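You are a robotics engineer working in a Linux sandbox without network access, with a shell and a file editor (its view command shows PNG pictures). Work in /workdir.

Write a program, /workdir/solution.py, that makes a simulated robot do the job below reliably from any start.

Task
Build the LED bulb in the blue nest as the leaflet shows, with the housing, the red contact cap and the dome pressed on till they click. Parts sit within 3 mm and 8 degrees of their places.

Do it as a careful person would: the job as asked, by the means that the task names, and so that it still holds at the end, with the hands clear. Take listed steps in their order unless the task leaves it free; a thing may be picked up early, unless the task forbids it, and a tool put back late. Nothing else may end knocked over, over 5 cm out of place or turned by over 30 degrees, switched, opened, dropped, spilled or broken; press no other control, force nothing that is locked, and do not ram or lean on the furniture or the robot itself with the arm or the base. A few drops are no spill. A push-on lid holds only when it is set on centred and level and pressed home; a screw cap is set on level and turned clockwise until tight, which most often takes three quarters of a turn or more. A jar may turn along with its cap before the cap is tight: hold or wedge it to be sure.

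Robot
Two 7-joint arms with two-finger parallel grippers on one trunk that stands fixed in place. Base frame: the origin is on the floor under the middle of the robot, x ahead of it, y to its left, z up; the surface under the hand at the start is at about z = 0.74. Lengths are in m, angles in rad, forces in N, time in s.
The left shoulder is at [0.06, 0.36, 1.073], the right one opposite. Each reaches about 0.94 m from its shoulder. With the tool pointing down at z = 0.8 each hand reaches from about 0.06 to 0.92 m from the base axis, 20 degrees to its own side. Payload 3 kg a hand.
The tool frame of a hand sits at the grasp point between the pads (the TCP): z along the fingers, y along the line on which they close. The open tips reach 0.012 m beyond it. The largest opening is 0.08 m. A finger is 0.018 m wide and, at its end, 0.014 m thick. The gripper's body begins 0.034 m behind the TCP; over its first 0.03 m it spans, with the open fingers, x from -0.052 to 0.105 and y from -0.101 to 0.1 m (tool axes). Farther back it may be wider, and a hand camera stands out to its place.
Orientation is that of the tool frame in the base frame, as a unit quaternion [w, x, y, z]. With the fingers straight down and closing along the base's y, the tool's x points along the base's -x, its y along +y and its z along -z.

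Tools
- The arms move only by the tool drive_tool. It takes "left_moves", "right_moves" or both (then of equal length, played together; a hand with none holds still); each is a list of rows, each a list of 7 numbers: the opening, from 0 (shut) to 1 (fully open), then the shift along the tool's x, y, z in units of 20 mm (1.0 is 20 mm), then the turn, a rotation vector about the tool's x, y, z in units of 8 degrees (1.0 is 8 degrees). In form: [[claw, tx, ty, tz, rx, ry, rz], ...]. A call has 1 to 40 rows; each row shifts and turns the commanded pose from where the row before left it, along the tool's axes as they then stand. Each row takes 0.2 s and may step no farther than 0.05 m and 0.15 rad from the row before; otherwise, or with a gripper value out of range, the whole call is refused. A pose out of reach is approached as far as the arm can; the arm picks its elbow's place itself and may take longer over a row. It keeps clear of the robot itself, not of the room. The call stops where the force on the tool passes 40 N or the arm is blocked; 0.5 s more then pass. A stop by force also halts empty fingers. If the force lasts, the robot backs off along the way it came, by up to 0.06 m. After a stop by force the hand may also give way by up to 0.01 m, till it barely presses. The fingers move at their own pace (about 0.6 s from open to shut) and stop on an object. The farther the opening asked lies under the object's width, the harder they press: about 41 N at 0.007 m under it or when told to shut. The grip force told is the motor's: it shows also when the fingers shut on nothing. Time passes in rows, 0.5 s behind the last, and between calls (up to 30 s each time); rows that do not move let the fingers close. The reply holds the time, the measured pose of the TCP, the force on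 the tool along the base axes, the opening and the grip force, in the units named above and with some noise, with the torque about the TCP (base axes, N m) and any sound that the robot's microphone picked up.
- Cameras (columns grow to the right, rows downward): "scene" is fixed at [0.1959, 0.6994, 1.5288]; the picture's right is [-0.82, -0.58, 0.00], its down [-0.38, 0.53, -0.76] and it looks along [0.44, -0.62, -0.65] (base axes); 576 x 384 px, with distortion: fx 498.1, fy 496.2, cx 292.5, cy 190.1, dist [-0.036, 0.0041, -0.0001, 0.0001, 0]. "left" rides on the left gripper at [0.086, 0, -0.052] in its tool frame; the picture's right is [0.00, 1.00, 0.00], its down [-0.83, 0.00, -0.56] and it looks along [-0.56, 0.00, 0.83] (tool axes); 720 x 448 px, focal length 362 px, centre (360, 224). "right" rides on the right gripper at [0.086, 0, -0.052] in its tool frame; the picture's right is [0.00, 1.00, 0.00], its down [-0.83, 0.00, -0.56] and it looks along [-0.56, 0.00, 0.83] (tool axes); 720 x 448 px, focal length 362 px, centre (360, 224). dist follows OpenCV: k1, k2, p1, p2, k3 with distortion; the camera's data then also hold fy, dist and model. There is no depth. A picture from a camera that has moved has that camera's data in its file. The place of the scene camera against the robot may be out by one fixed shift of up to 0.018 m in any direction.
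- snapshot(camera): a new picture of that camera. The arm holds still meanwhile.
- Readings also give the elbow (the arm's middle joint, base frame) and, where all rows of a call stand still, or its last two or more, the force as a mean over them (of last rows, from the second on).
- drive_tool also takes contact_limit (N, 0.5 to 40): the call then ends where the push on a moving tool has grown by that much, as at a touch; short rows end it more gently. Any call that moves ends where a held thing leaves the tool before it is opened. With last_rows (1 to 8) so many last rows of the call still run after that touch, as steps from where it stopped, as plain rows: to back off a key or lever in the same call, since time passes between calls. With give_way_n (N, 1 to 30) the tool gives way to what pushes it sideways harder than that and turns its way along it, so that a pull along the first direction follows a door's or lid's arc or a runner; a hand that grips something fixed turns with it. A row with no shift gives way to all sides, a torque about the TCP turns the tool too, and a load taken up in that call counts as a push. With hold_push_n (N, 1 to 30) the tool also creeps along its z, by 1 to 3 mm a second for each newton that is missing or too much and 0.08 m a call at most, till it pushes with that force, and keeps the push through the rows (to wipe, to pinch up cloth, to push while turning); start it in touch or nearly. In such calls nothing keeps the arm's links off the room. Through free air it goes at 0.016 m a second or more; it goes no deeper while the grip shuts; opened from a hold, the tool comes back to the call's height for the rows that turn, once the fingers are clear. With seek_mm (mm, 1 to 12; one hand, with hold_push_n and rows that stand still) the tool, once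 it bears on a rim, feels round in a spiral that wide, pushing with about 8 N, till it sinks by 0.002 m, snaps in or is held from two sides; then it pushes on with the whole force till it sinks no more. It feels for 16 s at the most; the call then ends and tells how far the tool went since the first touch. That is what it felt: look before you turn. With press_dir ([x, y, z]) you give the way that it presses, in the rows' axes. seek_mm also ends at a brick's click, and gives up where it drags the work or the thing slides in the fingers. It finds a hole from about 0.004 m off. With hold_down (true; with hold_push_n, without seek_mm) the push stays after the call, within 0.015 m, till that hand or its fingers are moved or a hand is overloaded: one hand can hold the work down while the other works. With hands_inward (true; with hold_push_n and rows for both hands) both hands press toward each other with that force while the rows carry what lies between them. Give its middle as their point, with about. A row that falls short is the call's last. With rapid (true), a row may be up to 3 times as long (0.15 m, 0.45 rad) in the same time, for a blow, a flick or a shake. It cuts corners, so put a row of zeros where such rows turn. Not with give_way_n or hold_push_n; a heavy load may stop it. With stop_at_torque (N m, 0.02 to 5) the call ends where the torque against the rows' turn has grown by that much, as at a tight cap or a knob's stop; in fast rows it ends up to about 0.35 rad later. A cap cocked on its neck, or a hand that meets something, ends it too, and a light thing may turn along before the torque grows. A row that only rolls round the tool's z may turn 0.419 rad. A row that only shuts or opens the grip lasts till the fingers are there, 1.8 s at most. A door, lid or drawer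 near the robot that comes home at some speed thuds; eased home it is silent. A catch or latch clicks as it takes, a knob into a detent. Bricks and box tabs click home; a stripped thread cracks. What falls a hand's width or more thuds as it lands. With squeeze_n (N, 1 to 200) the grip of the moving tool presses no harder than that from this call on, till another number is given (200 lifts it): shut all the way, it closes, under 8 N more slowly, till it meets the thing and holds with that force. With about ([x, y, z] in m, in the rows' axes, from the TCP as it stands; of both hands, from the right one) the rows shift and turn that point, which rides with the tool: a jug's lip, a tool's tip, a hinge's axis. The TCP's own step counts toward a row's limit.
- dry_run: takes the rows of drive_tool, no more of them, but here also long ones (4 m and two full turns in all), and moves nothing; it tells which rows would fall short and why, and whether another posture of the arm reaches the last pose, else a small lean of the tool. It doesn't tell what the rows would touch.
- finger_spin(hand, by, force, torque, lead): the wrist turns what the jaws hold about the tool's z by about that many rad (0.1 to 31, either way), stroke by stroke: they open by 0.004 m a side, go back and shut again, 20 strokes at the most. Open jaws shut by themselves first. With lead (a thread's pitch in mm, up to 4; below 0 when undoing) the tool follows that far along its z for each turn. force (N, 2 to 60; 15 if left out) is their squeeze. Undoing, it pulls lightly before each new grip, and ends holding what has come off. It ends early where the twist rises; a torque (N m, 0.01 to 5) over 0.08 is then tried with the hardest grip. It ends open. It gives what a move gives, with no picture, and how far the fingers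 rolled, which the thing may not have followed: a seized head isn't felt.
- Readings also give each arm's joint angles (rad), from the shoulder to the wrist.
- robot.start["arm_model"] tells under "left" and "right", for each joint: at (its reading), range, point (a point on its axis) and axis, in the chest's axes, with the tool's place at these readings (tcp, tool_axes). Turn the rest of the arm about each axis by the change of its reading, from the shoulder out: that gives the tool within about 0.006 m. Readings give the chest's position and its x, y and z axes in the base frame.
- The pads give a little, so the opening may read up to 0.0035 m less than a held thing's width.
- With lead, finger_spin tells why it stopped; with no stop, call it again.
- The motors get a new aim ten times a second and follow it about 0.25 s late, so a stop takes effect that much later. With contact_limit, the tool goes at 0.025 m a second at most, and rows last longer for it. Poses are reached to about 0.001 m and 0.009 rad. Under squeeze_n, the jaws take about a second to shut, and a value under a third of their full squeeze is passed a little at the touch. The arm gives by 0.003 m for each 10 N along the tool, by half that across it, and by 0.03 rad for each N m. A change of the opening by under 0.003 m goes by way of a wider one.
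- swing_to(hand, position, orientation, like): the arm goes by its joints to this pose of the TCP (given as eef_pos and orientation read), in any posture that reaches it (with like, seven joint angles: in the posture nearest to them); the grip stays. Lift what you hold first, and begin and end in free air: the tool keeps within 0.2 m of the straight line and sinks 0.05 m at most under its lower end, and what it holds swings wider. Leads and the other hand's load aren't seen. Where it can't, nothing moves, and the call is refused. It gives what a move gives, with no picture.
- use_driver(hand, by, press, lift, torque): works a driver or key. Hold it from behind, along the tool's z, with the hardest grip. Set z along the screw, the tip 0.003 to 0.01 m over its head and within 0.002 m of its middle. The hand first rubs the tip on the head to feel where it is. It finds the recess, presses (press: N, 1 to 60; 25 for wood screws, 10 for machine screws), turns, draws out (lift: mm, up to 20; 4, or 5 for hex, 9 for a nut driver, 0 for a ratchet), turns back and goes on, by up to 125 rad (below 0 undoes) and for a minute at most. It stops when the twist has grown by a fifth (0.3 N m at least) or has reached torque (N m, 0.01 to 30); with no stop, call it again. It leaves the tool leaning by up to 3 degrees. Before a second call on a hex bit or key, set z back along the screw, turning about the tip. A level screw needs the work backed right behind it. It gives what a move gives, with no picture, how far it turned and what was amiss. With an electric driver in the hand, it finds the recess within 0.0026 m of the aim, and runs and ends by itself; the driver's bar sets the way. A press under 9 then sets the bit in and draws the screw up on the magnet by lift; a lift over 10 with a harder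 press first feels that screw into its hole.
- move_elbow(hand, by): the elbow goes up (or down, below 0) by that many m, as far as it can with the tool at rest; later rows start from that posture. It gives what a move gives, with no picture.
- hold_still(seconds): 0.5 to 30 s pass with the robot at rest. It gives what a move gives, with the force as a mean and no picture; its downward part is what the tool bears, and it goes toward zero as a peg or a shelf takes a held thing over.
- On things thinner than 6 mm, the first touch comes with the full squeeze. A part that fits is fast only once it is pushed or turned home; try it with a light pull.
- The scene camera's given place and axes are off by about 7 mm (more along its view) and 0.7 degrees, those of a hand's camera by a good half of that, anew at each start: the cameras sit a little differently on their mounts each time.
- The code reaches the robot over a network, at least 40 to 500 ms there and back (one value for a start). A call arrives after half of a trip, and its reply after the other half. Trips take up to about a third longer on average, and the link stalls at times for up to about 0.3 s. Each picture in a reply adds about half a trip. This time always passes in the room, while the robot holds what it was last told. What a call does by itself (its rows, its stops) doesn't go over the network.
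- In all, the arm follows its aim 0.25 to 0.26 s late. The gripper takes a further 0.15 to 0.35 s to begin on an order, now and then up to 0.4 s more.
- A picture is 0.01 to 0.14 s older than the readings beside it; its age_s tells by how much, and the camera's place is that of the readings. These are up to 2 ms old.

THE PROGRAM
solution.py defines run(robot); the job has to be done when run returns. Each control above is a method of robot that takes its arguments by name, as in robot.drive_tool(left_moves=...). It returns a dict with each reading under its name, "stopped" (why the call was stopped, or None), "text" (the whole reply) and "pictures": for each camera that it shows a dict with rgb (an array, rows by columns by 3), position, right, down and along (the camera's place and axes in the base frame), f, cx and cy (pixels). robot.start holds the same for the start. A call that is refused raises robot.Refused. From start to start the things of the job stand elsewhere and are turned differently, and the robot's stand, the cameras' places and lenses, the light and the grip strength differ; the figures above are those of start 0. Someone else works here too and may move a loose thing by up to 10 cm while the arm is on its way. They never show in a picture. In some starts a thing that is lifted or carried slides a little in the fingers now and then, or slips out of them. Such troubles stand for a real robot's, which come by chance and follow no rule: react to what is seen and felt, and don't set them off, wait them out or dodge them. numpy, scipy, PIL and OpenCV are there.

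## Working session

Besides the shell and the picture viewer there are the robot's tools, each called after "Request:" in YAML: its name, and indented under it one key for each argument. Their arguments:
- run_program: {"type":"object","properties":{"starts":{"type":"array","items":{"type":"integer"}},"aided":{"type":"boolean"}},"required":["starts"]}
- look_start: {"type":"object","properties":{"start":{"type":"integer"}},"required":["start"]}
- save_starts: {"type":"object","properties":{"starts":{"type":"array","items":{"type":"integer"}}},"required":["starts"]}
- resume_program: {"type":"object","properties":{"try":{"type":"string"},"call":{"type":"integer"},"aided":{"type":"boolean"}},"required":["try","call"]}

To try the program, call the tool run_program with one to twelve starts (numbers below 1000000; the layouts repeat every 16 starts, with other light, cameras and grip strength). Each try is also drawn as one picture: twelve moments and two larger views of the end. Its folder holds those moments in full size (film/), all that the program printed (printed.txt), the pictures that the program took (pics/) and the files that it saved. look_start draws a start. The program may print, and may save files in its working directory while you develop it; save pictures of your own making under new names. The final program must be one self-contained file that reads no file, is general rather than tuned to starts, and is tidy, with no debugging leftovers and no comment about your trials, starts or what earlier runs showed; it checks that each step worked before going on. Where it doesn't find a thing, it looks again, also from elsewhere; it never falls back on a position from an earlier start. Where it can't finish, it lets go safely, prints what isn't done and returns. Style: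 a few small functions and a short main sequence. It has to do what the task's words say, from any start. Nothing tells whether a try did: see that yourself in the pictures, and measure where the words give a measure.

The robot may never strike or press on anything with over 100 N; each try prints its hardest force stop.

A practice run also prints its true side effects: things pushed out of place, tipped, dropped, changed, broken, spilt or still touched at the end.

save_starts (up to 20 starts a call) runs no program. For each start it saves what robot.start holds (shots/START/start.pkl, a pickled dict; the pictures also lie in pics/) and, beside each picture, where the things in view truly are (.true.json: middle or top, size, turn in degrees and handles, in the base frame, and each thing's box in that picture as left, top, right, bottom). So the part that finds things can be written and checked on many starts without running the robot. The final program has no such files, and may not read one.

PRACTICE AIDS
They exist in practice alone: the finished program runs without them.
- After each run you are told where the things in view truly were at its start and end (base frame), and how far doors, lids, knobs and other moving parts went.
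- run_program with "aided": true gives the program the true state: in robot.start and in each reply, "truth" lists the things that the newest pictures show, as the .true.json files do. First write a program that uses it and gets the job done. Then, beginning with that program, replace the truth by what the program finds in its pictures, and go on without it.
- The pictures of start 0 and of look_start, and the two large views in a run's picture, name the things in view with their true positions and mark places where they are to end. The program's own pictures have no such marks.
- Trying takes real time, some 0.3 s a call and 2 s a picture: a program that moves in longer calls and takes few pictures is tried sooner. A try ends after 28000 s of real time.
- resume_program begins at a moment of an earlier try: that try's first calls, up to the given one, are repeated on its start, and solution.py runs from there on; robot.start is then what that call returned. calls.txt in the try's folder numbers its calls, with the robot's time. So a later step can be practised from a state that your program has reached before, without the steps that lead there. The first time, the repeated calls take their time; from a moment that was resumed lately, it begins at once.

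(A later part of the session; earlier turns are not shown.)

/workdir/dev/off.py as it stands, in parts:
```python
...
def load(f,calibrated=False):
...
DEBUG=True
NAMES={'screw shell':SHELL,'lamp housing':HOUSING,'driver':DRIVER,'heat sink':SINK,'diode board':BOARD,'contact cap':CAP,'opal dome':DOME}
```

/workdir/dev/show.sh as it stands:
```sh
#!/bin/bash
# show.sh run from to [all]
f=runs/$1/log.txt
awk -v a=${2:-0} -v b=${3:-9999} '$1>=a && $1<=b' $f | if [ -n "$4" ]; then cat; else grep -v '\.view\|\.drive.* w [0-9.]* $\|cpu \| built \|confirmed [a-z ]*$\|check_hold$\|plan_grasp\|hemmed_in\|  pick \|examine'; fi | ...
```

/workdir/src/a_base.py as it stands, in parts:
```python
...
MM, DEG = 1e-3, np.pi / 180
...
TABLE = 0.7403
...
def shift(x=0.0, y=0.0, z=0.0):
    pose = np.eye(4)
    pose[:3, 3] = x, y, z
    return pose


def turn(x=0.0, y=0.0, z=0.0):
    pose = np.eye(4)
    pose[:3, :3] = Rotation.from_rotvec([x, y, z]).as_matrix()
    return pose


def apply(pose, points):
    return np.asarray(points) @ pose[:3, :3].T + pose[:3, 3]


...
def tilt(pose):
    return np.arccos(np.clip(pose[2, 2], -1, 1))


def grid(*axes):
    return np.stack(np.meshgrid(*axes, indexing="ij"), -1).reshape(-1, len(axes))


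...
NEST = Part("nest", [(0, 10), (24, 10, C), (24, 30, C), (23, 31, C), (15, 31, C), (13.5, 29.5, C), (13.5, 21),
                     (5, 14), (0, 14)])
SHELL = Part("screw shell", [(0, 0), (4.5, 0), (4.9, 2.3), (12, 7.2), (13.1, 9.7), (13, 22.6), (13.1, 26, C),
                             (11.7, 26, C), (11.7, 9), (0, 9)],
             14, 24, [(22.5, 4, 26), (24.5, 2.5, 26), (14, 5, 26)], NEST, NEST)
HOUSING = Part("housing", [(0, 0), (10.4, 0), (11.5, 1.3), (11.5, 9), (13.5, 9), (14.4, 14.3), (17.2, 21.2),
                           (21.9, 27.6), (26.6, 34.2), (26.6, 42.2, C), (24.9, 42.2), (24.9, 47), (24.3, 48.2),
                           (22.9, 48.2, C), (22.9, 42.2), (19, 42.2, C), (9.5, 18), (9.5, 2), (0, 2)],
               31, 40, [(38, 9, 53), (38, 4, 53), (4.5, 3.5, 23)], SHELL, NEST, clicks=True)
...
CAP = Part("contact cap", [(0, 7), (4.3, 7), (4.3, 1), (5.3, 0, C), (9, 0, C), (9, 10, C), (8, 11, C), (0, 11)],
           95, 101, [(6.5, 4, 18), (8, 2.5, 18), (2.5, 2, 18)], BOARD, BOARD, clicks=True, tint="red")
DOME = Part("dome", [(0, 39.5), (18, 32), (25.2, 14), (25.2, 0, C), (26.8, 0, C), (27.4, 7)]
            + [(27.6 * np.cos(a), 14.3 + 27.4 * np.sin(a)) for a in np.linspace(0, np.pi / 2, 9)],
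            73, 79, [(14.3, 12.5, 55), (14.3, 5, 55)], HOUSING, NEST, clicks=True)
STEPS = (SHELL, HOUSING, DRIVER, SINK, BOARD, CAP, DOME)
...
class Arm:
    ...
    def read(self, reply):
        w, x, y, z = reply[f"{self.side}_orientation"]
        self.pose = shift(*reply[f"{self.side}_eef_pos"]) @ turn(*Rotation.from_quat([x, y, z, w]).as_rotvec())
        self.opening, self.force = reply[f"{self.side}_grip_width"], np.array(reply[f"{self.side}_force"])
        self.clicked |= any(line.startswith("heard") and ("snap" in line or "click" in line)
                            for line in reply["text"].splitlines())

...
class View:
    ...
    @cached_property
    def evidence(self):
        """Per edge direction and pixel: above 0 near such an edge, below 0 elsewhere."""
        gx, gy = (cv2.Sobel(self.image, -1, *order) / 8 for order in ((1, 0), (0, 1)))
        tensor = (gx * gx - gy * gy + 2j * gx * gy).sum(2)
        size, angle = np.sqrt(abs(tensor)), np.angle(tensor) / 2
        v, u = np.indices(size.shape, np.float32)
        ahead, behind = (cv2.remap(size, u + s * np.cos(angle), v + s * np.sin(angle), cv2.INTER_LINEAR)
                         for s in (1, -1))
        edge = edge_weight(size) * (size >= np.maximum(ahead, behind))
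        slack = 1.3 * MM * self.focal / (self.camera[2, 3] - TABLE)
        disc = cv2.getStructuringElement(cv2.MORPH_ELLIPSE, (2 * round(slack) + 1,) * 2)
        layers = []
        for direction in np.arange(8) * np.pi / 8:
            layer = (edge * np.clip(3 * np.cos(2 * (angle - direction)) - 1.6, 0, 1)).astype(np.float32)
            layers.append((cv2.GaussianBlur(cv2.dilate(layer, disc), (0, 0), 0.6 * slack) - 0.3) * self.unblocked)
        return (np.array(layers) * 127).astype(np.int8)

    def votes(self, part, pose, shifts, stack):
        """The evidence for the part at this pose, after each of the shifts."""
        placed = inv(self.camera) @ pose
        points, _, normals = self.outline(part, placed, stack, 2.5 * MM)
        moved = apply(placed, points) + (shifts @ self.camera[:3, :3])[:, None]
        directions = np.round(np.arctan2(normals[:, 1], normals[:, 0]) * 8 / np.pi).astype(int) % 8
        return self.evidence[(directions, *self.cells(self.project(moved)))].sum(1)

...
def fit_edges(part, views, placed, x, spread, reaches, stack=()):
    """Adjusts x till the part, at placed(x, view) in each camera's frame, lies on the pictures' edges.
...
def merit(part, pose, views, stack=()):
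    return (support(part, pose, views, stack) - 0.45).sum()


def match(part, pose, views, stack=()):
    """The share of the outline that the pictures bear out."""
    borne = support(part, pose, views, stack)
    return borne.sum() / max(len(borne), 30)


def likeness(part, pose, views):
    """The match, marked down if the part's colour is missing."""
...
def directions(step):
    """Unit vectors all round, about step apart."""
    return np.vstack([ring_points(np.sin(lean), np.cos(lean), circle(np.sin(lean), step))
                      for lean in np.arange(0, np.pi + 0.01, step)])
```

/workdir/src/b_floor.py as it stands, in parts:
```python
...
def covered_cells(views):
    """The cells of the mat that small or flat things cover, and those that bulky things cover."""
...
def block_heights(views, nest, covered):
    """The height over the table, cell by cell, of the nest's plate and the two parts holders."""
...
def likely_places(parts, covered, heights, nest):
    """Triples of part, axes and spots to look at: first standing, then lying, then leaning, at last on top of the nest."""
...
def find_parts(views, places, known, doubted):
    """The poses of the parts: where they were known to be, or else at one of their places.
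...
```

```bash
cd /workdir && dev/show.sh 023_start218 40 60 | cut -c1-150; echo ...; dev/show.sh 023_start218 151 302 all | grep -v "\.view\|cpu \|\.move_\|plan_grasp\|check_hold$\|built nest\|built screw\|\.rest\|pick \|examine" | sed 's/stopped in row/st/' | cut -c1-140
```

```text
42 .move_ r 0 {'hand': 'right', 'by': 0.1} [470.3 -440.2 1050.1] F [-0.1 -0.5 0.3] w 79.8 [0.06, -0.44, -0.29, 2.59, 0.03, 0.87, -1.02]
54 nest [640. -49.9 740.3] [-2.7 -0.3 0.4] [-5. -1.3 0.4]
54 dome at [475.4 -376.8 760.6] tilt 2.4 ERR [0.4 0.2 -0.4] tt 0 age 0
54 screw shell at [769.6 161.5 753.5] tilt 0.4 ERR [-0.4 0.5 0.5] tt 0 age 0
54 housing at [519.1 122.5 764.4] tilt 0.3 ERR [0.1 0.5 0.4] tt 0 age 0
54 driver at [776.3 112.7 774.6] tilt 0.3 ERR [-0.7 -0.3 0.6] tt 0 age 0
54 contact cap at [734.7 -282. 746.3] tilt 3.4 ERR [0.7 -0. 1.3] tt 0 age 0
54 heat sink at [593.2 -286.6 753.9] tilt 7.0 ERR [-22.8 -177.6 -1.1] tt 21 age 0
54 diode board at [615.6 -109.8 755.6] tilt 158.6 ERR [21.6 178.2 -3.4] tt 0 age 0
54 build_in screw shell
57 screw shell at [769.8 161.3 752.8] tilt 0.6 ERR [-0.2 0.3 -0.2] tt 0 age 0 match [0.98]
58 cost 1.3 left yaw -45 skew -0 roll 0 gap 8 tips 18.5 direct True
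...
151 built housing at [639.9 -50.1 795.4] tilt 0.3 ERR [-0.1 -0.1 0.4] tt 0 age 0
151 built driver at [640.4 -49.9 807.3] tilt 0.7 ERR [0.4 0.1 0.3] tt 0 age 0
151 build_in heat sink
152 . l 14 [467.7 438.3 1049.2] F [-1.1 -0.2 0.1] w 16.6 
154 . r 13 [589.6 -284.8 834.2] F [-0.2 -0.2 -0.3] w 79.8 
157 . r 12 [590.9 -290.1 834.7] F [-0.7 0.2 -0.4] w 79.8 
159 heat sink at [593.6 -287.8 748.3] tilt 179.2 ERR [-22.4 -178.8 -6.7] tt 21 age 0 match [0.56, 0.6]
159 TROUBLE there is no way to grip the heat sink
159 build_in heat sink
159 check_stack heat sink
160 . r 12 [636.7 -49. 910.] F [-0.4 -0.2 -1.] w 79.8 
163 . r 13 [638.6 -53.7 909.9] F [1.2 0.8 0.3] w 79.8 
165 built housing at [639.9 -50.1 795.4] tilt 0.3 ERR [-0.1 -0.1 0.4] tt 0 age 0
165 built driver at [640.4 -49.9 807.3] tilt 0.7 ERR [0.4 0.1 0.3] tt 0 age 0
165 survey
166 . r 12 [469.4 -438.9 1049.5] F [-0.4 -0.1 0.2] w 79.8 
168 . l 12 [483.7 401.7 1022.6] F [0.6 0.2 0.4] w 16.6 
171 . l 7 [702.5 420.9 1022.] F [0.5 0. -0.8] w 16.6 
174 . l 7 [683.4 189.7 1022.5] F [0.3 0.1 0.3] w 16.6 
177 . l 7 [484. 160.4 1022.5] F [-0.1 0.5 -0.8] w 16.6 
180 . l 12 [469.7 440.3 1048.9] F [0.1 0.1 -0.1] w 16.6 
182 . r 12 [483.5 -400.8 1021.5] F [0.6 -0.4 0.7] w 79.8 
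185 . r 7 [704.1 -421.2 1021.] F [-0.2 0.4 0.2] w 79.8 
188 . r 7 [683.7 -189.5 1022.6] F [0.5 0. 0.2] w 79.8 
191 . r 7 [484.2 -161.3 1023.3] F [0.2 0. -0.4] w 79.8 
193 dome at [474.8 -376.5 761.6] tilt 2.5 ERR [-0.2 0.5 0.6] tt 0 age 0
193 diode board at [593.8 -287.8 760.1] tilt 0.5 ERR [-0.2 0.2 1.1] tt 0 age 0
193 contact cap at [734.6 -281.9 746.8] tilt 4.6 ERR [0.6 0.1 1.8] tt 0 age 0
193 heat sink at [615.8 -108.9 755.3] tilt 21.2 ERR [-0.2 0.1 0.3] tt 21 age 0
194 . r 7 [589. -102. 868.5] F [-0.3 0.3 -0.7] w 79.8 
197 . r 12 [614. -111.1 835.3] F [-1. 0.5 0.2] w 79.8 
199 heat sink at [615.8 -109.5 756.5] tilt 21.3 ERR [-0.2 -0.5 1.5] tt 21 age 0 match [0.89, 0.93]
200 cost 1.3 right yaw 77 skew 0 roll 5 gap 8 tips 4.0 direct True
201 . r 8 [616. -123.2 790.3] F [-0.1 -1. 0.7] w 59.9 
203 heat sink at [616.1 -109.3 756.1] tilt 21.3 ERR [0.1 -0.3 1.1] tt 21 age 0 match [0.8]
204 . r 6 {4} [615.8 -114.7 768.9] F [-0.4 -0.1 -0.4] w 59.9 
205 . r 4 {4} [615.9 -111.6 763.9] F [-0.5 0.7 0.2] w 59.9 
206 . r 1 [615.7 -111.5 764.1] F [-0.2 0.4 2.8] w 42.8 
206 held [0.6 0. 16.4] axis [0.1 0.] heat sink at [615.5 -109.2 756.5] tilt 21.3 ERR [-0.5 -0.2 1.5] tt 21 age 3
206 DROP aim off heat sink [0.9 -1.5 0.]
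206 insert
207 . r 20 [642.1 -51.1 865.9] F [0.4 -0.8 0.1] w 42.8 
209 held [1.1 0. 16.9] axis [0.4 0.] heat sink at [641.2 -51.9 857.5] tilt 0.6 ERR [0.2 0.1 0.5] tt 0 age 0
210 . r 2 {5} [641.9 -51.5 860.8] F [-0.6 -0.2 0.6] w 42.8 
211 . r 5 {6} [641.8 -51.2 856.2] F [-1.1 -0.4 -0.6] w 42.8 
211 press_home
212 . r 29 {6} [641.2 -50.2 831.4] F [-0.1 0.2 0.2] w 42.8 st 29 TOUCH
214 . r 1 [641.5 -51.5 831.4] F [-0.5 0.1 -0.2] w 51.8 
215 . r 4 [641.2 -51. 848.3] F [-0.4 0.6 1.5] w 51.8 
215 check_stack heat sink
216 . r 9 [636.8 -49.5 911.] F [0.5 -0.2 0.6] w 51.8 
219 . r 12 [639.2 -53.8 911.] F [-0.6 0.3 -0.6] w 51.8 
221 built housing at [640.3 -49.8 795.4] tilt 0.7 ERR [0.3 0.2 0.4] tt 0 age 0
221 built driver at [640.4 -49.9 807.3] tilt 0.7 ERR [-0.6 0.1 0.3] tt 0 age 0
221 built heat sink at [640.6 -50.3 821.8] tilt 0.9 ERR [0.6 -0.3 -0.2] tt 0 age 0
221 build_in diode board
222 . r 16 [589.9 -285.8 841.] F [0. -1. -0.6] w 51.8 
224 diode board at [593.7 -287.6 760.1] tilt 0.2 ERR [-0.3 0.4 1.1] tt 0 age 0 match [0.83]
225 cost 0.0 right yaw 15 skew -0 roll 0 gap 8 tips 3.0 direct True
226 . r 8 [594.4 -287.9 799.8] F [-0.2 0.5 0.2] w 35.6 
228 diode board at [593.6 -287.7 760.2] tilt 0.0 ERR [-0.4 0.3 1.2] tt 0 age 0 match [0.88]
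229 . r 6 {4} [593.5 -287.5 775.8] F [-0.9 0. -0.5] w 35.6 
230 . r 3 {4} [593.2 -287.1 769.1] F [0.7 0. 0.8] w 35.6 
231 . r 1 [593.2 -287.2 769.3] F [-0.1 0.2 0.9] w 19.0 
231 held [-0.2 0. 14.] axis [-0.1 0.] diode board at [593.5 -287.2 759.7] tilt 0.4 ERR [-0.5 0.8 0.7] tt 0 age 3
231 DROP aim off diode board [0.4 -2.5 0.]
231 insert
232 . r 18 [641.1 -54.4 865.3] F [-0.4 -0.3 -0.5] w 19.0 
234 held [-0.1 0. 13.5] axis [0. 0.] diode board at [641.5 -54.4 856.] tilt 0.4 ERR [-0.5 -0.4 1.] tt 0 age 0
235 . r 5 {5} [642. -52.1 846.7] F [0.4 0.7 -0.5] w 19.0 
236 . r 1 {5} [641.7 -52.7 846.7] F [0. 0.6 0.2] w 19.0 
237 . r 1 {5} [640.9 -51.9 846.4] F [-0.4 0.4 -0.6] w 19.0 
238 . r 5 {6} [640.4 -52.2 841.1] F [-0.3 0.4 -0.7] w 19.0 
238 press_home
239 . r 5 {6} [641.4 -52.4 840.9] F [1.2 0.2 0.8] w 19.0 st 5 TOUCH
241 . r 1 [640.6 -53. 841.] F [0.2 0.5 0.1] w 28.4 
242 . r 3 [641.2 -53.1 852.3] F [0.8 -0.3 0.1] w 28.4 
242 check_stack diode board
243 . r 9 [636.6 -49.6 915.8] F [0.1 0.2 -0.3] w 28.4 
246 . r 13 [638.1 -53.4 915.8] F [0.1 1. 0.2] w 28.4 
248 built housing at [639.9 -49.7 795.4] tilt 1.0 ERR [-0.1 0.3 0.4] tt 0 age 0
248 built driver at [640.4 -49.9 807.3] tilt 0.7 ERR [0.4 0.1 0.3] tt 0 age 0
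248 built heat sink at [640.6 -50.3 821.8] tilt 0.9 ERR [0.6 -0.3 -0.2] tt 0 age 0
248 built diode board at [640.2 -51.1 830.8] tilt 0.5 ERR [0.2 -0.1 -0.2] tt 0 age 0
248 build_in contact cap
249 . r 18 [731. -280.4 828.1] F [-0.5 0.4 0.8] w 28.4 
251 contact cap at [734.6 -282.3 745.8] tilt 1.6 ERR [0.6 -0.3 0.8] tt 0 age 0 match [0.96]
252 cost 0.0 right yaw -0 skew -0 roll 0 gap 8 tips 2.5 direct True
253 . r 7 [733.8 -281.9 784.5] F [0.1 0.2 -0.6] w 34.1 
255 contact cap at [734.6 -281.8 745.9] tilt 0.0 ERR [0.6 0.2 0.9] tt 0 age 0 match [0.97]
256 . r 6 {4} [734.8 -282.2 761.8] F [0.1 0.1 0.4] w 34.1 
257 . r 4 {4} [734.2 -281.9 754.8] F [-0.4 -0.3 0.4] w 34.1 
258 . r 1 [734.2 -281.9 754.9] F [-0.1 0.5 -0.2] w 16.9 
258 held [-0.3 0. 14.6] axis [-0.3 0.] contact cap at [734.6 -281.9 745.8] tilt 0.1 ERR [0.6 0.1 0.8] tt 0 age 3
258 DROP aim off contact cap [0.6 -2.4 0.]
258 insert
259 . r 20 [640. -54.5 864.6] F [0.5 0. -0.8] w 16.7 
261 held [-0.9 0. 13.5] axis [-0.2 0.] contact cap at [640.9 -54.1 856.5] tilt 0.1 ERR [0.9 0.9 -0.5] tt 0 age 0
262 . r 2 {5} [639.9 -54.3 857.5] F [0.1 0.1 0.2] w 16.7 
263 . r 5 {6} [640.3 -54.1 854.] F [-0.2 0.7 4.] w 16.7 
263 press_home
264 . r 8 {6} [640.5 -54.1 854.1] F [0.5 -0.4 3.9] w 16.7 st 6 TOUCH
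266 . r 1 [640.2 -55.8 854.1] F [-0.3 -0.2 2.3] w 16.7 
267 . r 9 {6} [640.2 -53.7 854.1] F [0.2 0.2 2.6] w 16.7 st 5 TOUCH
269 . r 10 {8} [641.2 -55. 854.3] F [0.2 0.8 1.8] w 16.7 st 8 TOUCH
271 . r 3 [640.2 -55.4 861.9] F [1. -0.4 -0.2] w 16.7 
273 held [-0.7 0. 13.3] axis [-0.2 0.] contact cap at [640.9 -54.9 854.] tilt 0.1 ERR [0.9 0.1 -0.] tt 0 age 0
274 . r 2 {5} [638.9 -53.7 856.3] F [-0.5 0.4 -0.5] w 16.7 
275 . r 1 {5} [639.7 -53.4 857.2] F [0.4 -0.3 -0.2] w 16.7 
276 . r 1 {5} [640.4 -54. 857.3] F [0.4 0.1 -0.3] w 16.7 
277 . r 5 {3} [640.5 -53.5 854.4] F [-0.7 -0.1 2.] w 16.7 st 5 TOUCH
278 . r 2 {'hold_push_n': 8, 'seek_mm': 3, 'press_dir': 0} [638.4 -52.9 853.5] F [0.2 0.4 7.9] w 16.7 the right tool went since the first to
278 press_home
279 . r 9 {6} [639.6 -53.2 854.2] F [-0.2 0.5 2.1] w 16.9 st 6 TOUCH
281 . r 9 {6} [640.7 -52.8 854.1] F [-0.5 0.7 2.2] w 16.9 st 6 TOUCH
283 . r 10 {8} [640.3 -52.7 854.1] F [0. 0.3 2.6] w 16.9 st 8 TOUCH
285 . r 1 [639.8 -53.2 853.8] F [-0.9 0. 4.4] w 16.9 
286 . r 12 {12} [639.8 -53.7 853.8] F [-0.1 0.1 3.7] w 16.9 st 11 TOUCH
288 . r 3 [639.4 -54.3 861.4] F [0.1 0.4 -0.4] w 16.9 
290 held [-0.8 0. 13.2] axis [1. 0.] contact cap at [640.2 -53.8 853.8] tilt 1.3 ERR [1.2 0.2 -0.2] tt 1 age 0
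291 . r 2 {5} [640.1 -53.8 856.6] F [-0.3 -0.8 0.1] w 16.9 
292 . r 5 {3} [640.4 -53.2 854.3] F [0.1 1. 1.2] w 16.9 st 5 TOUCH
293 . r 2 {'hold_push_n': 8, 'seek_mm': 3, 'press_dir': 0} [640.4 -50.3 853.1] F [-0.3 0.5 9.3] w 16.9 the right tool went since the first t
293 press_home
294 . r 9 {6} [640.8 -50.6 853.6] F [-0.5 -0.1 4.] w 16.9 st 8 TOUCH
296 . r 9 {6} [640.2 -50.3 853.9] F [-0.1 -0.5 3.4] w 16.9 st 7 TOUCH
298 . r 11 {8} [640.8 -50.4 853.8] F [0.9 -1. 2.6] w 16.9 st 7 TOUCH
300 . r 3 [639.4 -50.3 862.] F [-0.1 0.4 0.7] w 16.9 
300 TROUBLE the contact cap does not go in
300 set_down
302 . r 16 [492.1 -0.9 766.3] F [-0.9 0.3 -0.1] w 17.0 
```

```bash
cd /workdir && f() { dev/show.sh $1 $2 $3 all | grep -v "\.view\|cpu \|\.move_\|plan_grasp\|check_hold$\|built nest\|built screw\|built driver\|\.rest\|pick \|examine" | sed "s/stopped in row/st/; s/{'hold_push_n.*dir': 0}/SEEK/" | cut -c1-130; }; f 023_start218 315 326; echo ...; f 023_start218 486 537; echo ...; f 023_start218 600 690
```

```text
315 . r 1 [488. 3.7 754.2] F [0. 0.9 0.3] w 17.0 
315 held [-0.3 0. 13.9] axis [0.1 0.] contact cap at [488.2 3.9 745.8] tilt 0.3 ERR [0.2 -1.1 0.8] tt 0 age 3
315 DROP aim off contact cap [0. 0. 0.]
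315 insert
316 . r 17 [640.5 -52.3 863.5] F [-0.5 -0.4 0.] w 16.7 
318 held [-1.8 0. 13.3] axis [0. 0.] contact cap at [642.1 -51.4 855.8] tilt 0.2 ERR [1.1 0.6 -0.2] tt 0 age 0
319 . r 2 {5} [638.3 -52.4 857.6] F [0.1 0.5 -1.4] w 16.7 
320 . r 5 {6} [639.1 -52.2 853.9] F [0.3 -0.1 2.1] w 16.7 
320 press_home
321 . r 8 {6} [639.2 -52.1 853.8] F [-0.9 0.1 2.4] w 16.7 st 4 TOUCH
323 . r 9 {6} [639.4 -52.4 853.7] F [-0.2 -0.4 2.3] w 16.7 st 6 TOUCH
325 . r 1 [639.1 -52.1 853.7] F [-0.6 0.4 2.] w 16.7 
326 . r 10 {8} [639.6 -51.5 853.9] F [-0.6 -0.2 3.] w 16.7 st 8 TOUCH
...
486 . r 1 [491.6 -0.8 754.8] F [0. 0. -0.2] w 17.0 
486 held [0.5 0. 14.5] axis [-0.1 0.] contact cap at [491.3 -1.2 745.8] tilt 0.1 ERR [-0.7 -1.2 0.8] tt 0 age 3
486 DROP aim off contact cap [0. 0. 0.]
486 insert
487 . r 17 [640.5 -50. 863.7] F [-0.8 0. 0.6] w 17.0 
489 held [-1.2 0. 14.9] axis [-0.2 0.] contact cap at [641.5 -49.3 854.5] tilt 0.1 ERR [0.5 0.7 0.5] tt 0 age 0
490 . r 2 {5} [639. -51.8 859.1] F [0. 0.6 -0.5] w 17.0 
491 . r 5 {6} [639.5 -51.7 855.] F [-0.4 0.8 -0.8] w 17.0 
491 press_home
492 . r 8 {6} [638.8 -51.3 853.4] F [1.1 -0.1 0.9] w 17.0 st 7 TOUCH
494 . r 1 [638.8 -52.8 853.3] F [0.6 -0.9 0.9] w 17.0 
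495 . r 7 {6} [639. -51.9 853.2] F [0.9 -0.1 1.1] w 17.0 st 6 TOUCH
497 . r 1 [639.4 -53.1 853.2] F [0.6 0.5 2.6] w 17.0 
498 . r 7 {8} [639.6 -52.6 853.1] F [0.2 -0.5 0.9] w 17.0 st 7 TOUCH
500 . r 1 [639.7 -52.6 853.] F [-0.8 0. 2.3] w 17.0 
501 . r 9 {12} [640.4 -51.4 853.1] F [0.6 -0.5 1.8] w 17.0 st 9 TOUCH
503 . r 11 {16} [640.6 -51.2 853.2] F [0.4 -0.7 4.] w 17.0 st 11 TOUCH
505 . r 1 [639.6 -52. 852.7] F [0.1 -0.8 3.8] w 17.0 
506 . r 13 {20} [642.7 -49.3 853.] F [1. -0.2 2.1] w 17.0 st 13 TOUCH
508 . r 3 [643.6 -49.3 862.8] F [-0.9 -1. -0.3] w 17.0 
510 held [-1.3 0. 15.] axis [-0.1 0.] contact cap at [644.9 -48.5 853.3] tilt 0.9 ERR [0.9 0.5 0.3] tt 1 age 0
511 . r 2 {5} [639.4 -52.4 857.9] F [-0.2 -0.1 -0.1] w 17.0 
512 . r 1 {5} [638.4 -51.4 858.8] F [-0.2 0.4 -0.2] w 17.0 
513 . r 1 {5} [639.5 -52.3 859.3] F [-0.5 0.4 0.4] w 17.0 
514 . r 5 {3} [638.6 -51.5 854.3] F [-0.1 0.4 0.3] w 17.0 
515 . r 2 SEEK [638.3 -48.9 852.4] F [-0.4 0.6 8.1] w 17.0 the right tool went since the first touch: [-0.0015, 0.0016, -0.0003]
515 press_home
516 . r 6 {6} [639.6 -50.1 852.9] F [-0.7 -0.2 2.6] w 17.0 st 6 TOUCH
518 . r 6 {6} [639.6 -50.3 853.] F [0.5 0.1 1.6] w 17.0 st 6 TOUCH
520 . r 1 [639.8 -50.1 853.] F [-0.1 0.8 3.4] w 17.0 
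521 . r 7 {8} [640.5 -49.7 852.9] F [0. 0.5 1.9] w 17.0 st 7 TOUCH
523 . r 9 {12} [640.3 -49.6 853.] F [-0.3 0.3 3.3] w 17.0 st 9 TOUCH
525 . r 11 {16} [640.9 -48.8 852.8] F [-1.1 0.1 3.8] w 17.0 st 11 TOUCH
527 . r 1 [640.2 -49.4 852.7] F [0.3 0.9 4.7] w 17.0 
528 . r 13 {20} [642. -47.6 851.8] F [-0.5 2.6 22.8] w 17.0 
530 . r 1 [641.7 -47.7 852.2] F [0.4 -0.8 0.2] w 26.0 
531 . r 3 [640. -50.7 852.6] F [0.3 -0.3 2.9] w 26.1 
531 check_stack contact cap
532 . r 9 [636. -49.1 926.1] F [-1. 0.7 0.] w 26.1 
535 . r 12 [638.1 -52.8 926.] F [-0.3 -0.5 0.2] w 26.1 
537 built housing at [639.7 -48.8 795.4] tilt 0.3 ERR [-0.3 -4.8 0.4] tt 11 age 0
537 built heat sink at [640.6 -50.3 821.8] tilt 0.9 ERR [0.6 -11.3 0.8] tt 11 age 0
537 built diode board at [640.2 -51.1 830.8] tilt 0.5 ERR [0.2 -14.1 0.8] tt 11 age 0
537 built contact cap at [639.7 -50.4 840.8] tilt 24.2 ERR [-0.3 -0.4 1.8] tt 24 age 0
537 build_in dome
...
600 . r 1 [496.1 -7.7 754.7] F [0.5 0.4 0.5] w 53.7 
600 held [0.7 0. 14.4] axis [0. 0.] dome at [495.5 -7.9 761.2] tilt 0.1 ERR [0.5 0.1 0.2] tt 0 age 3
600 DROP aim off dome [0. 0. 0.]
600 insert
601 . r 22 [639.8 -48.7 869.2] F [-0.6 -0.3 0.3] w 53.5 
603 held [0.6 0. 14.2] axis [-0.4 0.] dome at [639.5 -48.8 876.3] tilt 0.2 ERR [-0.5 0.2 0.3] tt 0 age 0
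604 . r 9 {5} [641. -47.7 838.9] F [1.6 1.1 4.2] w 53.5 
605 . r 1 {5} [640.8 -47.7 838.5] F [1.9 1.6 5.8] w 53.5 
606 . r 1 {5} [641.3 -47.4 838.4] F [2.3 1.6 7.3] w 53.5 
607 . r 6 {6} [640.6 -47.8 838.4] F [0.5 0.2 1.4] w 53.5 st 6 TOUCH
607 press_home
608 . r 15 {6} [640.6 -48.3 838.7] F [0.9 -0.1 2.5] w 53.5 st 6 TOUCH
610 . r 1 [639.9 -48.2 839.2] F [0.6 0.7 2.3] w 53.5 
611 . r 15 {6} [641.1 -48.8 838.5] F [1. 0. 2.3] w 53.5 st 7 TOUCH
613 . r 1 [640.6 -48.6 838.9] F [1. 1.1 3.9] w 53.5 
614 . r 16 {8} [642.2 -47.8 837.8] F [1.4 -0.1 2.4] w 53.5 st 8 TOUCH
616 . r 1 [641.2 -48. 838.3] F [0.4 0.1 2.9] w 53.5 
617 . r 17 {12} [642.6 -47.7 837.] F [1.1 1.1 3.5] w 53.5 st 11 TOUCH
619 . r 8 [641.6 -48.4 867.] F [-0.1 0.3 -0.3] w 53.5 
621 held [-0.1 0. 14.1] axis [2.5 0.] dome at [641.6 -49.2 873.6] tilt 2.9 ERR [-0.4 0.8 0.6] tt 3 age 0
622 . r 8 {5} [639.6 -49. 840.1] F [0.3 0. 0.6] w 53.5 st 8 TOUCH
623 . r 9 {3} [638.8 -49.1 840.3] F [0.5 1.3 0.9] w 53.5 st 4 TOUCH
624 . r 2 SEEK [642.7 -48.5 838.3] F [2.8 0.8 6.9] w 53.5 the right tool went since the first touch: [0.0027, 0.0003, -0.0015]
624 press_home
625 . r 15 {6} [643.2 -47.7 838.1] F [0.1 0.2 3.5] w 53.5 st 6 TOUCH
627 . r 15 {6} [642.3 -48. 838.7] F [1. -0.1 0.7] w 53.5 st 8 TOUCH
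629 . r 1 [643.1 -48.9 838.9] F [0.5 0.7 2.4] w 53.5 
630 . r 16 {8} [643.6 -47.6 838.4] F [0.8 0.1 2.4] w 53.5 st 8 TOUCH
632 . r 8 [642.7 -49.7 867.4] F [-1. 0.7 -0.4] w 53.5 
634 held [-0. 0. 14.] axis [2.2 0.] dome at [642.8 -50.1 874.1] tilt 0.9 ERR [-0.2 -0.1 1.1] tt 0 age 0
635 . r 8 {5} [640. -47.8 839.5] F [0.1 -0.3 0.5] w 53.5 st 8 TOUCH
636 . r 9 {3} [640.2 -47.9 839.4] F [-0.2 0.6 0.4] w 53.5 st 3 TOUCH
637 . r 2 SEEK [644.1 -43.9 830.7] F [0.1 -0.3 2.8] w 53.5 st 2 it sank and bears again, or is held from two sides; the commanded 
637 press_home
638 . r 10 {6} [642.9 -45.8 830.2] F [-0.1 -0.1 2.9] w 53.5 st 7 TOUCH
640 . r 1 [642.6 -45.5 829.8] F [-0.4 -0.2 3.4] w 53.5 
641 . r 8 {6} [641.2 -47. 829.] F [0. -0.8 4.9] w 53.5 st 8 TOUCH
643 . r 1 [641.1 -46.7 828.8] F [0.1 -1. 5.1] w 53.5 
644 . r 7 {8} [639.8 -48.8 827.9] F [0.1 1.8 11.] w 53.5 heard: snap
646 . r 1 [639.6 -48.8 828.] F [-0.2 0.4 -0.5] w 62.3 heard: pop
647 . r 9 [639.6 -49.2 866.3] F [0.1 -0.3 -0.1] w 62.3 
647 check_stack dome
648 . r 15 [636.8 -49.1 933.6] F [-0.3 -0.3 0.3] w 62.3 
651 . r 12 [638.4 -52.6 934.7] F [-0.1 -0.9 -0.1] w 62.3 
653 built housing at [637.2 -48. 795.4] tilt 1.1 ERR [-0.8 1. 0.4] tt 5 age 0
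653 built heat sink at [640.6 -50.3 821.8] tilt 0.9 ERR [5.6 -3.3 -0.2] tt 5 age 0
653 built diode board at [640.2 -51.1 830.8] tilt 0.5 ERR [6.2 -5.1 -0.2] tt 5 age 0
653 built contact cap at [639.7 -50.4 840.8] tilt 24.2 ERR [-3.3 5.6 1.8] tt 72 age 0
653 built dome at [635.2 -46.9 834.1] tilt 5.9 ERR [0.2 0.1 -1.9] tt 5 age 0
653 straighten
654 cost 3.8 right yaw -29 skew 0 roll -2 gap 8 tips 9.3 direct True
655 . r 15 [631.8 -44.4 878.3] F [-0.2 -0.2 0.4] w 71.6 
657 dome at [635.2 -47.1 836.3] tilt 5.9 ERR [0.2 -0.1 0.3] tt 5 age 0 match [0.94]
658 . r 10 {4} [635.1 -46.6 840.2] F [0. 0.2 -0.1] w 71.6 
659 . r 3 {4} [635.6 -47.4 834.8] F [-0.5 -0.6 0.4] w 71.6 
660 . r 1 [635.5 -47.4 834.9] F [0.2 -0.7 0.2] w 54.0 
661 . r 2 {5} [639.6 -49.5 835.1] F [-0.8 -0.1 1.2] w 54.0 
662 . r 1 {5} [640.1 -50. 835.1] F [-1.6 1.4 3.5] w 54.0 
663 . r 1 [640.2 -50.5 834.4] F [-0.6 0.3 0.] w 71.1 
664 . r 8 [638. -47.7 871.5] F [0.1 0.4 -0.3] w 71.1 
664 check_stack dome
665 . r 5 [637.4 -49.8 935.4] F [0. 0.4 1.1] w 71.1 
668 . r 12 [638.9 -53.4 935.5] F [0.4 -0.5 -0.1] w 71.1 
670 built housing at [636.3 -48.5 795.4] tilt 1.4 ERR [-2.7 5.5 0.4] tt 8 age 0
670 built heat sink at [640.6 -50.3 821.8] tilt 0.9 ERR [4.6 6.7 -0.2] tt 8 age 0
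670 built diode board at [640.2 -51.1 830.8] tilt 0.5 ERR [5.2 6.9 -0.2] tt 8 age 0
670 built contact cap at [639.7 -50.4 840.8] tilt 24.2 ERR [-3.3 20.6 4.8] tt 79 age 0
670 built dome at [634.9 -57.6 834.1] tilt 10.1 ERR [-0.1 0.4 -3.9] tt 8 age 0
670 TROUBLE the bulb leans in the nest
670 straighten
671 cost 6.5 right yaw 31 skew 0 roll -3 gap 8 tips 9.3 direct True
672 . r 8 [627.5 -59.5 878.5] F [0.3 -0.7 0.6] w 71.1 
674 dome at [634.6 -57.8 838.2] tilt 10.1 ERR [-0.4 0.2 0.2] tt 8 age 0 match [0.99]
675 . r 10 {4} [633.7 -58.2 840.7] F [-1.1 0.1 -0.2] w 71.1 
676 . r 4 {4} [634.6 -57.6 834.8] F [-1.3 0.6 0.7] w 71.1 
677 . r 1 [634.5 -57.5 834.8] F [0.3 0. 0.3] w 53.9 
678 . r 3 {5} [640. -49.6 835.2] F [-0.8 -0.3 2.3] w 53.9 
679 . r 1 [639.8 -49.7 835.] F [-0.7 0.4 -0.2] w 71.0 
680 . r 8 [633.6 -51.7 872.1] F [0.4 -0.5 0.3] w 71.0 
680 check_stack dome
681 . r 9 [637.4 -49.2 935.8] F [-0.2 0.4 -0.2] w 71.0 
684 . r 12 [637.6 -53.1 935.9] F [-0.2 -0.6 -0.3] w 71.0 
686 built housing at [639.7 -49.8 795.4] tilt 0.6 ERR [-0.3 0.2 0.4] tt 0 age 0
686 built heat sink at [640.6 -50.3 821.8] tilt 0.9 ERR [1.6 -0.3 -0.2] tt 0 age 0
686 built diode board at [640.2 -51.1 830.8] tilt 0.5 ERR [2.2 -1.1 -0.2] tt 0 age 0
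686 built contact cap at [639.7 -50.4 840.8] tilt 24.2 ERR [-6.3 12.6 4.8] tt 90 age 0
686 built dome at [639.3 -50.9 834.1] tilt 3.0 ERR [0.3 0.1 -2.9] tt 2 age 0
687 . r 12 [470.7 -440.2 1048.9] F [0.7 -0.1 0.5] w 71.0 
```

```bash
cd /workdir && f() { dev/show.sh $1 $2 $3 all | grep -v "\.view\|cpu \|\.move_\|plan_grasp\|check_hold$\|built nest\|built screw\|built driver\|built heat\|built diode\|built contact\|\.rest\|pick \|examine" | sed "s/stopped in row/st/; s/{'hold_push_n.*dir': 0}/SEEK/" | cut -c1-130; }; f 023_start211 246 299; echo; f 023_start213 330 349
```

```text
246 . r 9 {5} [642.4 53.9 835.3] F [-0.1 -1.2 3.3] w 54.3 
247 . r 1 {5} [641.7 53. 834.6] F [0.1 -0.4 1.8] w 54.3 
248 . r 1 {5} [641.6 52.9 834.5] F [0.1 -0.7 3.2] w 54.3 
249 . r 5 {6} [640.8 52.4 828.7] F [1.8 1. 3.] w 54.2 
249 press_home
250 . r 7 {6} [641. 52.5 827.3] F [0.6 1.1 1.2] w 54.2 st 7 TOUCH
252 . r 5 {6} [641.1 53. 825.3] F [1.3 0.7 4.3] w 54.1 heard: snap
254 . r 1 [641.1 53. 825.4] F [0.8 0.2 0.6] w 63.0 
255 . r 10 [638.6 52.2 870.] F [0.4 0. -0.2] w 63.0 
255 check_stack dome
256 . r 8 [637. 50.4 935.2] F [-0.1 -0.2 0.] w 63.0 
259 . r 13 [640.6 45.1 934.] F [0.2 -0.5 -0.3] w 63.0 
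261 built housing at [641.6 50.7 795.4] tilt 0.7 ERR [0.6 0.7 0.4] tt 2 age 0
261 built dome at [642.4 51. 834.1] tilt 2.7 ERR [0.4 0. 0.1] tt 2 age 0
261 straighten
262 . r 13 [470.5 -439.8 1050.9] F [0.5 -0.1 0.8] w 63.0 
264 cost 3.5 left yaw 3 skew -0 roll -1 gap 8 tips 9.3 direct True
265 . l 12 [645.2 50.4 879.5] F [0. -0.1 0.4] w 71.4 
267 dome at [642.1 51. 835.] tilt 2.7 ERR [0.1 0. 1.] tt 2 age 0 match [0.72]
268 . l 10 {4} [642.3 52.6 840.5] F [1.1 -0.3 0.4] w 71.4 
269 . l 4 {4} [641.6 51.4 834.4] F [0.7 -0.8 -0.1] w 71.4 
270 . l 1 [641. 50.8 834.3] F [0. 0.1 0.] w 53.6 
271 . l 1 {5} [639.2 50.5 834.2] F [1.6 0.3 0.8] w 53.7 
272 . l 1 {5} [639.2 50.5 834.2] F [0.5 0.9 2.2] w 53.6 
273 . l 1 {5} [639.2 50.5 834.2] F [1. 0.4 2.5] w 53.6 
274 . l 1 [638.9 50.2 833.2] F [0.6 0.4 1.] w 70.6 
275 . l 8 [639.3 50. 871.9] F [-0.2 0.3 0.2] w 70.6 
275 check_stack dome
276 . l 12 [638.4 52.9 935.4] F [0.3 -0.6 0.2] w 70.6 
279 . l 13 [635.7 47.7 935.2] F [-1. 0.3 -1.2] w 70.6 
281 built housing at [640.6 54.5 795.4] tilt 1.4 ERR [0.6 1.5 0.4] tt 7 age 0
281 built dome at [640.7 57.9 834.2] tilt 6.5 ERR [-0.3 -0.1 0.2] tt 7 age 0
281 TROUBLE the bulb leans in the nest
281 straighten
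282 cost 4.2 left yaw -98 skew 0 roll 0 gap 8 tips 9.3 direct True
283 . l 17 [642.2 64.1 878.7] F [0.6 -0.5 -0.6] w 70.6 
285 dome at [640.7 57.9 835.] tilt 6.5 ERR [-0.3 -0.1 1.] tt 7 age 0 match [0.76]
286 . l 10 {4} [642.2 58.1 841.2] F [0.4 -0.5 0.1] w 70.6 
287 . l 4 {4} [640.4 57.7 834.9] F [-0.3 0.5 -0.6] w 70.6 
288 . l 1 [640.4 57.6 835.2] F [1. 0.6 0.2] w 53.9 
289 . l 3 {5} [639.7 49.5 835.4] F [0.7 1.3 -0.7] w 53.4 
290 . l 1 [639.7 49.6 835.4] F [-0.4 0. -0.1] w 71.5 
291 . l 8 [640.3 53.1 872.] F [-0.5 1.2 0.2] w 71.5 
291 check_stack dome
292 . l 7 [639.4 54.1 935.1] F [1.2 0.4 -1.] w 71.5 
295 . l 12 [635.2 49. 935.2] F [0. -0.1 -0.5] w 71.5 
297 built housing at [640.9 54.2 795.4] tilt 1.2 ERR [0.9 4.2 0.4] tt 0 age 0
297 built dome at [640. 50. 834.1] tilt 0.9 ERR [0. 0. 0.1] tt 0 age 0
298 . l 12 [469.2 437.8 1053.3] F [0.9 0. 0.2] w 71.5 

331 cost 3.5 left yaw 19 skew 0 roll 0 gap 8 tips 9.3 direct True
332 . l 13 [651.5 103.9 878.8] F [0.2 0.2 0.4] w 70.4 
334 dome at [641.8 100.8 834.3] tilt 13.6 ERR [1.8 0.8 0.3] tt 0 age 0 match [0.68]
335 . l 10 {4} [643.2 100.6 840.1] F [0.1 -0.4 -0.5] w 70.4 
336 . l 3 {4} [641. 100.7 834.6] F [0.4 0.7 -0.2] w 70.4 
337 . l 1 [641.7 101.2 834.2] F [-0.8 -0.1 1.4] w 54.0 
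338 . l 1 {5} [640.5 100.4 834.1] F [1.2 1.4 0.4] w 54.0 
339 . l 1 {5} [640.1 100.1 834.2] F [0.7 2.5 0.3] w 54.0 
340 . l 1 [639.5 99.2 834.] F [-0.5 0.1 0.5] w 70.7 
341 . l 8 [648.2 102.3 870.6] F [0.7 0.1 -0.3] w 70.7 
341 check_stack dome
342 . l 15 [638.6 103.7 935.] F [-0.6 -0.3 -0.3] w 70.7 
345 . l 12 [636. 98.7 935.9] F [-0.5 0. -0.3] w 70.7 
347 built housing at [640.2 100.1 795.4] tilt 1.0 ERR [0.2 0.1 0.4] tt 0 age 0
347 built dome at [640. 99.8 834.1] tilt 1.2 ERR [0. -0.2 0.1] tt 0 age 0
348 . l 11 [471.7 442. 1051.] F [0.8 0. -0.1] w 70.7 
```

```bash
cd /workdir && cat > dev/t24.py <<'EOF'
exec(open('/workdir/dev/off.py').read())
run='023_start218'
arms,V=load(f'runs/{run}/views.pkl',True)
S=pickle.load(open(f'runs/{run}/states.pkl','rb'))
views=[v for v in V if v.tag.endswith('survey')][:8]
nest=S[-1]['built']['nest']
plain=search
def search(part,views,spots,axes,*a):
    t=time.time(); q=plain(part,views,spots,axes,*a); print('  ',part.name,len(spots),len(axes),apply(q,part.middle)*1e3,round(tilt(q)/DEG),round(likeness(part,q,views),2),round(merit(part,q,views)),round(time.time()-t),flush=True); return q
covered,bulky=covered_cells(views); heights=block_heights(views,nest,covered)
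f=find_parts(views,likely_places(STEPS,covered,heights,nest),{},[])
print({p.name:(apply(q,p.middle)*1e3).round().tolist() for p,q in f.items()})
ex=[v for v in V if 'examine:heat sink' in v.tag]
near=np.arange(-0.012,0.013,0.002)
for vs,c in ((ex[:2],[.5936,-.2878,TABLE+.008]),(ex[2:4],[.6158,-.109,TABLE])):
    for p in STEPS: search(p,vs,grid(near,near,[0,.007])+c,directions(18*DEG))
EOF
timeout 570 python dev/t24.py
```

```text
   screw shell 3211 2 [769.59 161.45 753.5 ] 0 0.92 370 5
   housing 3139 2 [519.12 122.47 764.41] 0 0.86 644 6
   driver 2887 2 [776.32 112.7  774.63] 0 0.81 252 4
   heat sink 2840 2 [ 615.88 -109.91  753.23] 9 0.63 294 7
   diode board 2840 2 [875.05 586.2  744.93] 179 0.06 -41 2
   contact cap 2840 2 [ 734.74 -282.01  746.28] 3 0.79 146 3
   dome 2788 2 [ 475.36 -376.77  760.64] 2 0.94 169 3
   heat sink 8528 1 [ 593.16 -286.65  753.91] 7 0.7 263 4
   diode board 8092 1 [527.21 215.61 766.92] 19 0.15 -227 6
   diode board 6506 20 [ 615.6  -109.81  755.55] 159 0.61 167 17
   diode board 2460 142 [ 617.05 -110.06  758.44] 30 0.48 56 56
   diode board 4046 94 [ 547.23 -243.51  763.49] 81 0.52 33 54
   diode board 4950 94 [637.42 -49.87 773.15] 159 0.44 -8 37
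{'dome': [475.0, -377.0, 761.0], 'screw shell': [770.0, 161.0, 754.0], 'housing': [519.0, 122.0, 764.0], 'driver': [776.0, 113.0, 775.0], 'contact cap': [735.0, -282.0, 746.0], 'heat sink': [593.0, -287.0, 754.0], 'diode board': [616.0, -110.0, 756.0]}
   screw shell 338 142 [ 587.56 -288.88  765.59] 87 0.36 -39 5
   housing 338 142 [ 589.28 -296.92  779.12] 128 0.23 -107 6
   driver 338 142 [ 583.21 -297.39  782.87] 37 0.08 -21 4
   heat sink 338 142 [ 594.36 -287.61  751.07] 3 0.5 25 5
   diode board 338 142 [ 593.53 -287.89  760.06] 0 0.85 248 5
   contact cap 338 142 [ 592.69 -287.14  756.22] 173 0.21 16 3
   dome 338 142 [ 593.46 -283.54  757.7 ] 128 0.61 121 7
   screw shell 338 142 [ 612.33 -106.18  756.21] 103 0.4 -17 4
   housing 338 142 [ 622.91 -110.1   772.66] 167 0.29 -78 6
   driver 338 142 [ 614.4  -117.55  772.59] 37 0.1 -16 4
   heat sink 338 142 [ 615.83 -109.47  756.45] 21 0.91 240 5
   diode board 338 142 [ 615.05 -109.94  758.29] 157 0.64 68 4
   contact cap 338 142 [ 616.9  -102.11  752.03] 129 0.13 -5 3
   dome 338 142 [ 618.86 -118.82  770.84] 74 0.23 -80 5
```

```bash
cd /workdir && cat > dev/t25.py <<'EOF'
exec(open('/workdir/dev/off.py').read())
PIVOT=shift(z=0.027)
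def measure(nest,views,stack):
    part=DOME if DOME in stack else HOUSING
    def pose(lean): return nest@PIVOT@turn(*lean)@inv(PIVOT)@shift(z=part.seat)
    start=max(grid(*[np.arange(-12,13,1.5)*DEG]*2),key=lambda lean:sum(view.votes(part,pose(lean),np.zeros((1,3)),stack) for view in views))
    lean=fit_edges(part,views,lambda lean,view:inv(view.camera)@pose(lean),start,(0.3,0.3),np.array([1.5,1,0.7,0.5])*MM,stack)
    return lean,match(part,pose(lean),views,stack)
import collections
R=collections.defaultdict(list)
for run in sys.argv[1:]:
    arms,V=load(f'runs/{run}/views.pkl',True)
    nest=pickle.load(open(f'runs/{run}/states.pkl','rb'))[-1]['built']['nest']
    byname={p.name:p for p in STEPS}; i=0
    while i<len(V):
        v=V[i]; i+=1
        if v.tag.endswith('insert/check_hold'): views=[v]; part=byname[v.log['load']]; kind='hold'
        elif 'check_stack' in v.tag: views=[v,V[i]]; i+=1; part=byname[v.tag.split(':')[-1]]; kind='stack'
        else: continue
        k=STEPS.index(part)
        for kind,stack in [(kind,(NEST,*STEPS[:k]))]+([('with',(NEST,*STEPS[:k+1]))] if kind=='stack' else []):
            if HOUSING not in stack: continue
            T={t['name']:t for w in views for t in w.truth}
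            top=max((t for n,t in T.items() if n in NAMES and NAMES[n] in stack and NAMES[n] is not SHELL and NAMES[n] is not CAP),key=lambda t:t['centre'][2])
            true=(np.array(top['centre'])-nest[:3,3])[:2]/(top['centre'][2]-TABLE-.027)/DEG
            lean,m=measure(nest,views,stack); est=np.array([lean[1],-lean[0]])/DEG
            R[kind,part.name].append((norm(est-true),m))
            if norm(est-true)>2 or norm(true)>4: print(run,v.log['call'],kind,part.name,'est',est.round(1),'true',true.round(1),T.get('lamp housing',{}).get('tilt'),round(m,2),flush=True)
        for w in views: w.__dict__.pop('evidence',None)
for k,r in sorted(R.items()):
    r=np.array(r); print(k,len(r),'err med/max',np.median(r[:,0]).round(1),r[:,0].max().round(1),'match min/med',r[:,1].min().round(2),np.median(r[:,1]).round(2))
EOF
timeout 570 python dev/t25.py 023_start218 023_start211 023_start215 023_start213 023_start209
```

```text
023_start218 261 hold contact cap est [4.6 3.1] true [-0. -1.] 0 0.6
023_start218 343 hold contact cap est [1.7 4.6] true [1.8 5.3] 5 0.87
023_start218 377 hold contact cap est [1.9 7.7] true [2.7 8. ] 7 0.86
023_start218 389 hold contact cap est [1.9 8. ] true [2.7 9.1] 8 0.86
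023_start218 403 hold contact cap est [1.5 8.7] true [ 1.8 10. ] 9 0.85
023_start218 431 hold contact cap est [1.6 8.4] true [1.8 9.1] 8 0.86
023_start218 447 hold contact cap est [1.6 8.8] true [ 1.8 10. ] 9 0.87
023_start218 461 hold contact cap est [0.6 8.9] true [ 0.9 10. ] 9 0.78
023_start218 489 hold contact cap est [-0.2 10.2] true [-0.  10.9] 10 0.86
023_start218 510 hold contact cap est [ 1.4 10.2] true [ 1.8 10.9] 10 0.82
023_start218 534 stack contact cap est [ 0.1 11.5] true [-0.  11.8] 11 0.76
023_start218 534 with contact cap est [ 0.1 11.5] true [-0.  11.8] 11 0.76
023_start218 550 hold dome est [-0.1 11.9] true [-0.  11.8] 11 0.78
023_start218 562 hold dome est [ 1.2 10.8] true [ 0.9 10.9] 10 0.76
023_start218 574 hold dome est [-2.7 10.3] true [-2.8 10.9] 10 0.8
023_start218 603 hold dome est [4.3 6.1] true [3.6 6.2] 7 0.84
023_start218 621 hold dome est [5.7 6.3] true [4.5 6.2] 8 0.81
023_start218 634 hold dome est [8.2 2.3] true [7.2 1.7] 9 0.77
023_start218 650 stack dome est [-4.6  2.4] true [-5.4  3.5] 5 0.37
023_start218 650 with dome est [-3.2  2.6] true [-4.2  2.4] 5 0.54
023_start218 667 stack dome est [-2.6 -7.5] true [-4.5 -7.3] 8 0.37
023_start218 667 with dome est [-1.4 -7.7] true [-4.1 -6.6] 8 0.3
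023_start218 683 with dome est [ 1.3 -0.4] true [-0.9 -0.9] 0 0.51
023_start211 245 hold dome est [6.2 3.3] true [-0.9 -0. ] 0 0.58
023_start211 278 stack dome est [0.2 6.6] true [0.9 7.2] 7 0.33
023_start211 278 with dome est [0.9 6.6] true [0.9 6.8] 7 0.69
023_start215 259 hold contact cap est [6.4 2.9] true [-0.9  0.2] 0 0.52
023_start215 286 hold dome est [4.8 2.7] true [-0.9  1. ] 0 0.7
('hold', 'contact cap') 18 err med/max 0.8 7.8 match min/med 0.52 0.86
('hold', 'diode board') 9 err med/max 0.3 0.7 match min/med 0.82 0.86
('hold', 'dome') 10 err med/max 1.0 7.8 match min/med 0.58 0.79
('hold', 'driver') 5 err med/max 0.6 0.9 match min/med 0.7 0.75
('hold', 'heat sink') 5 err med/max 0.6 1.6 match min/med 0.72 0.75
('stack', 'contact cap') 5 err med/max 0.6 1.5 match min/med 0.75 0.8
('stack', 'diode board') 5 err med/max 0.2 0.5 match min/med 0.74 0.84
('stack', 'dome') 10 err med/max 0.9 2.0 match min/med 0.28 0.33
('stack', 'driver') 5 err med/max 0.5 1.0 match min/med 0.77 0.83
('stack', 'heat sink') 7 err med/max 0.5 1.4 match min/med 0.46 0.54
('with', 'contact cap') 5 err med/max 0.6 1.5 match min/med 0.75 0.8
('with', 'diode board') 5 err med/max 1.0 1.2 match min/med 0.74 0.84
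('with', 'dome') 10 err med/max 0.5 2.9 match min/med 0.3 0.69
('with', 'driver') 5 err med/max 0.9 1.3 match min/med 0.78 0.84
('with', 'heat sink') 7 err med/max 0.3 1.0 match min/med 0.73 0.83
('with', 'housing') 5 err med/max 0.2 0.6 match min/med 0.81 0.87
```

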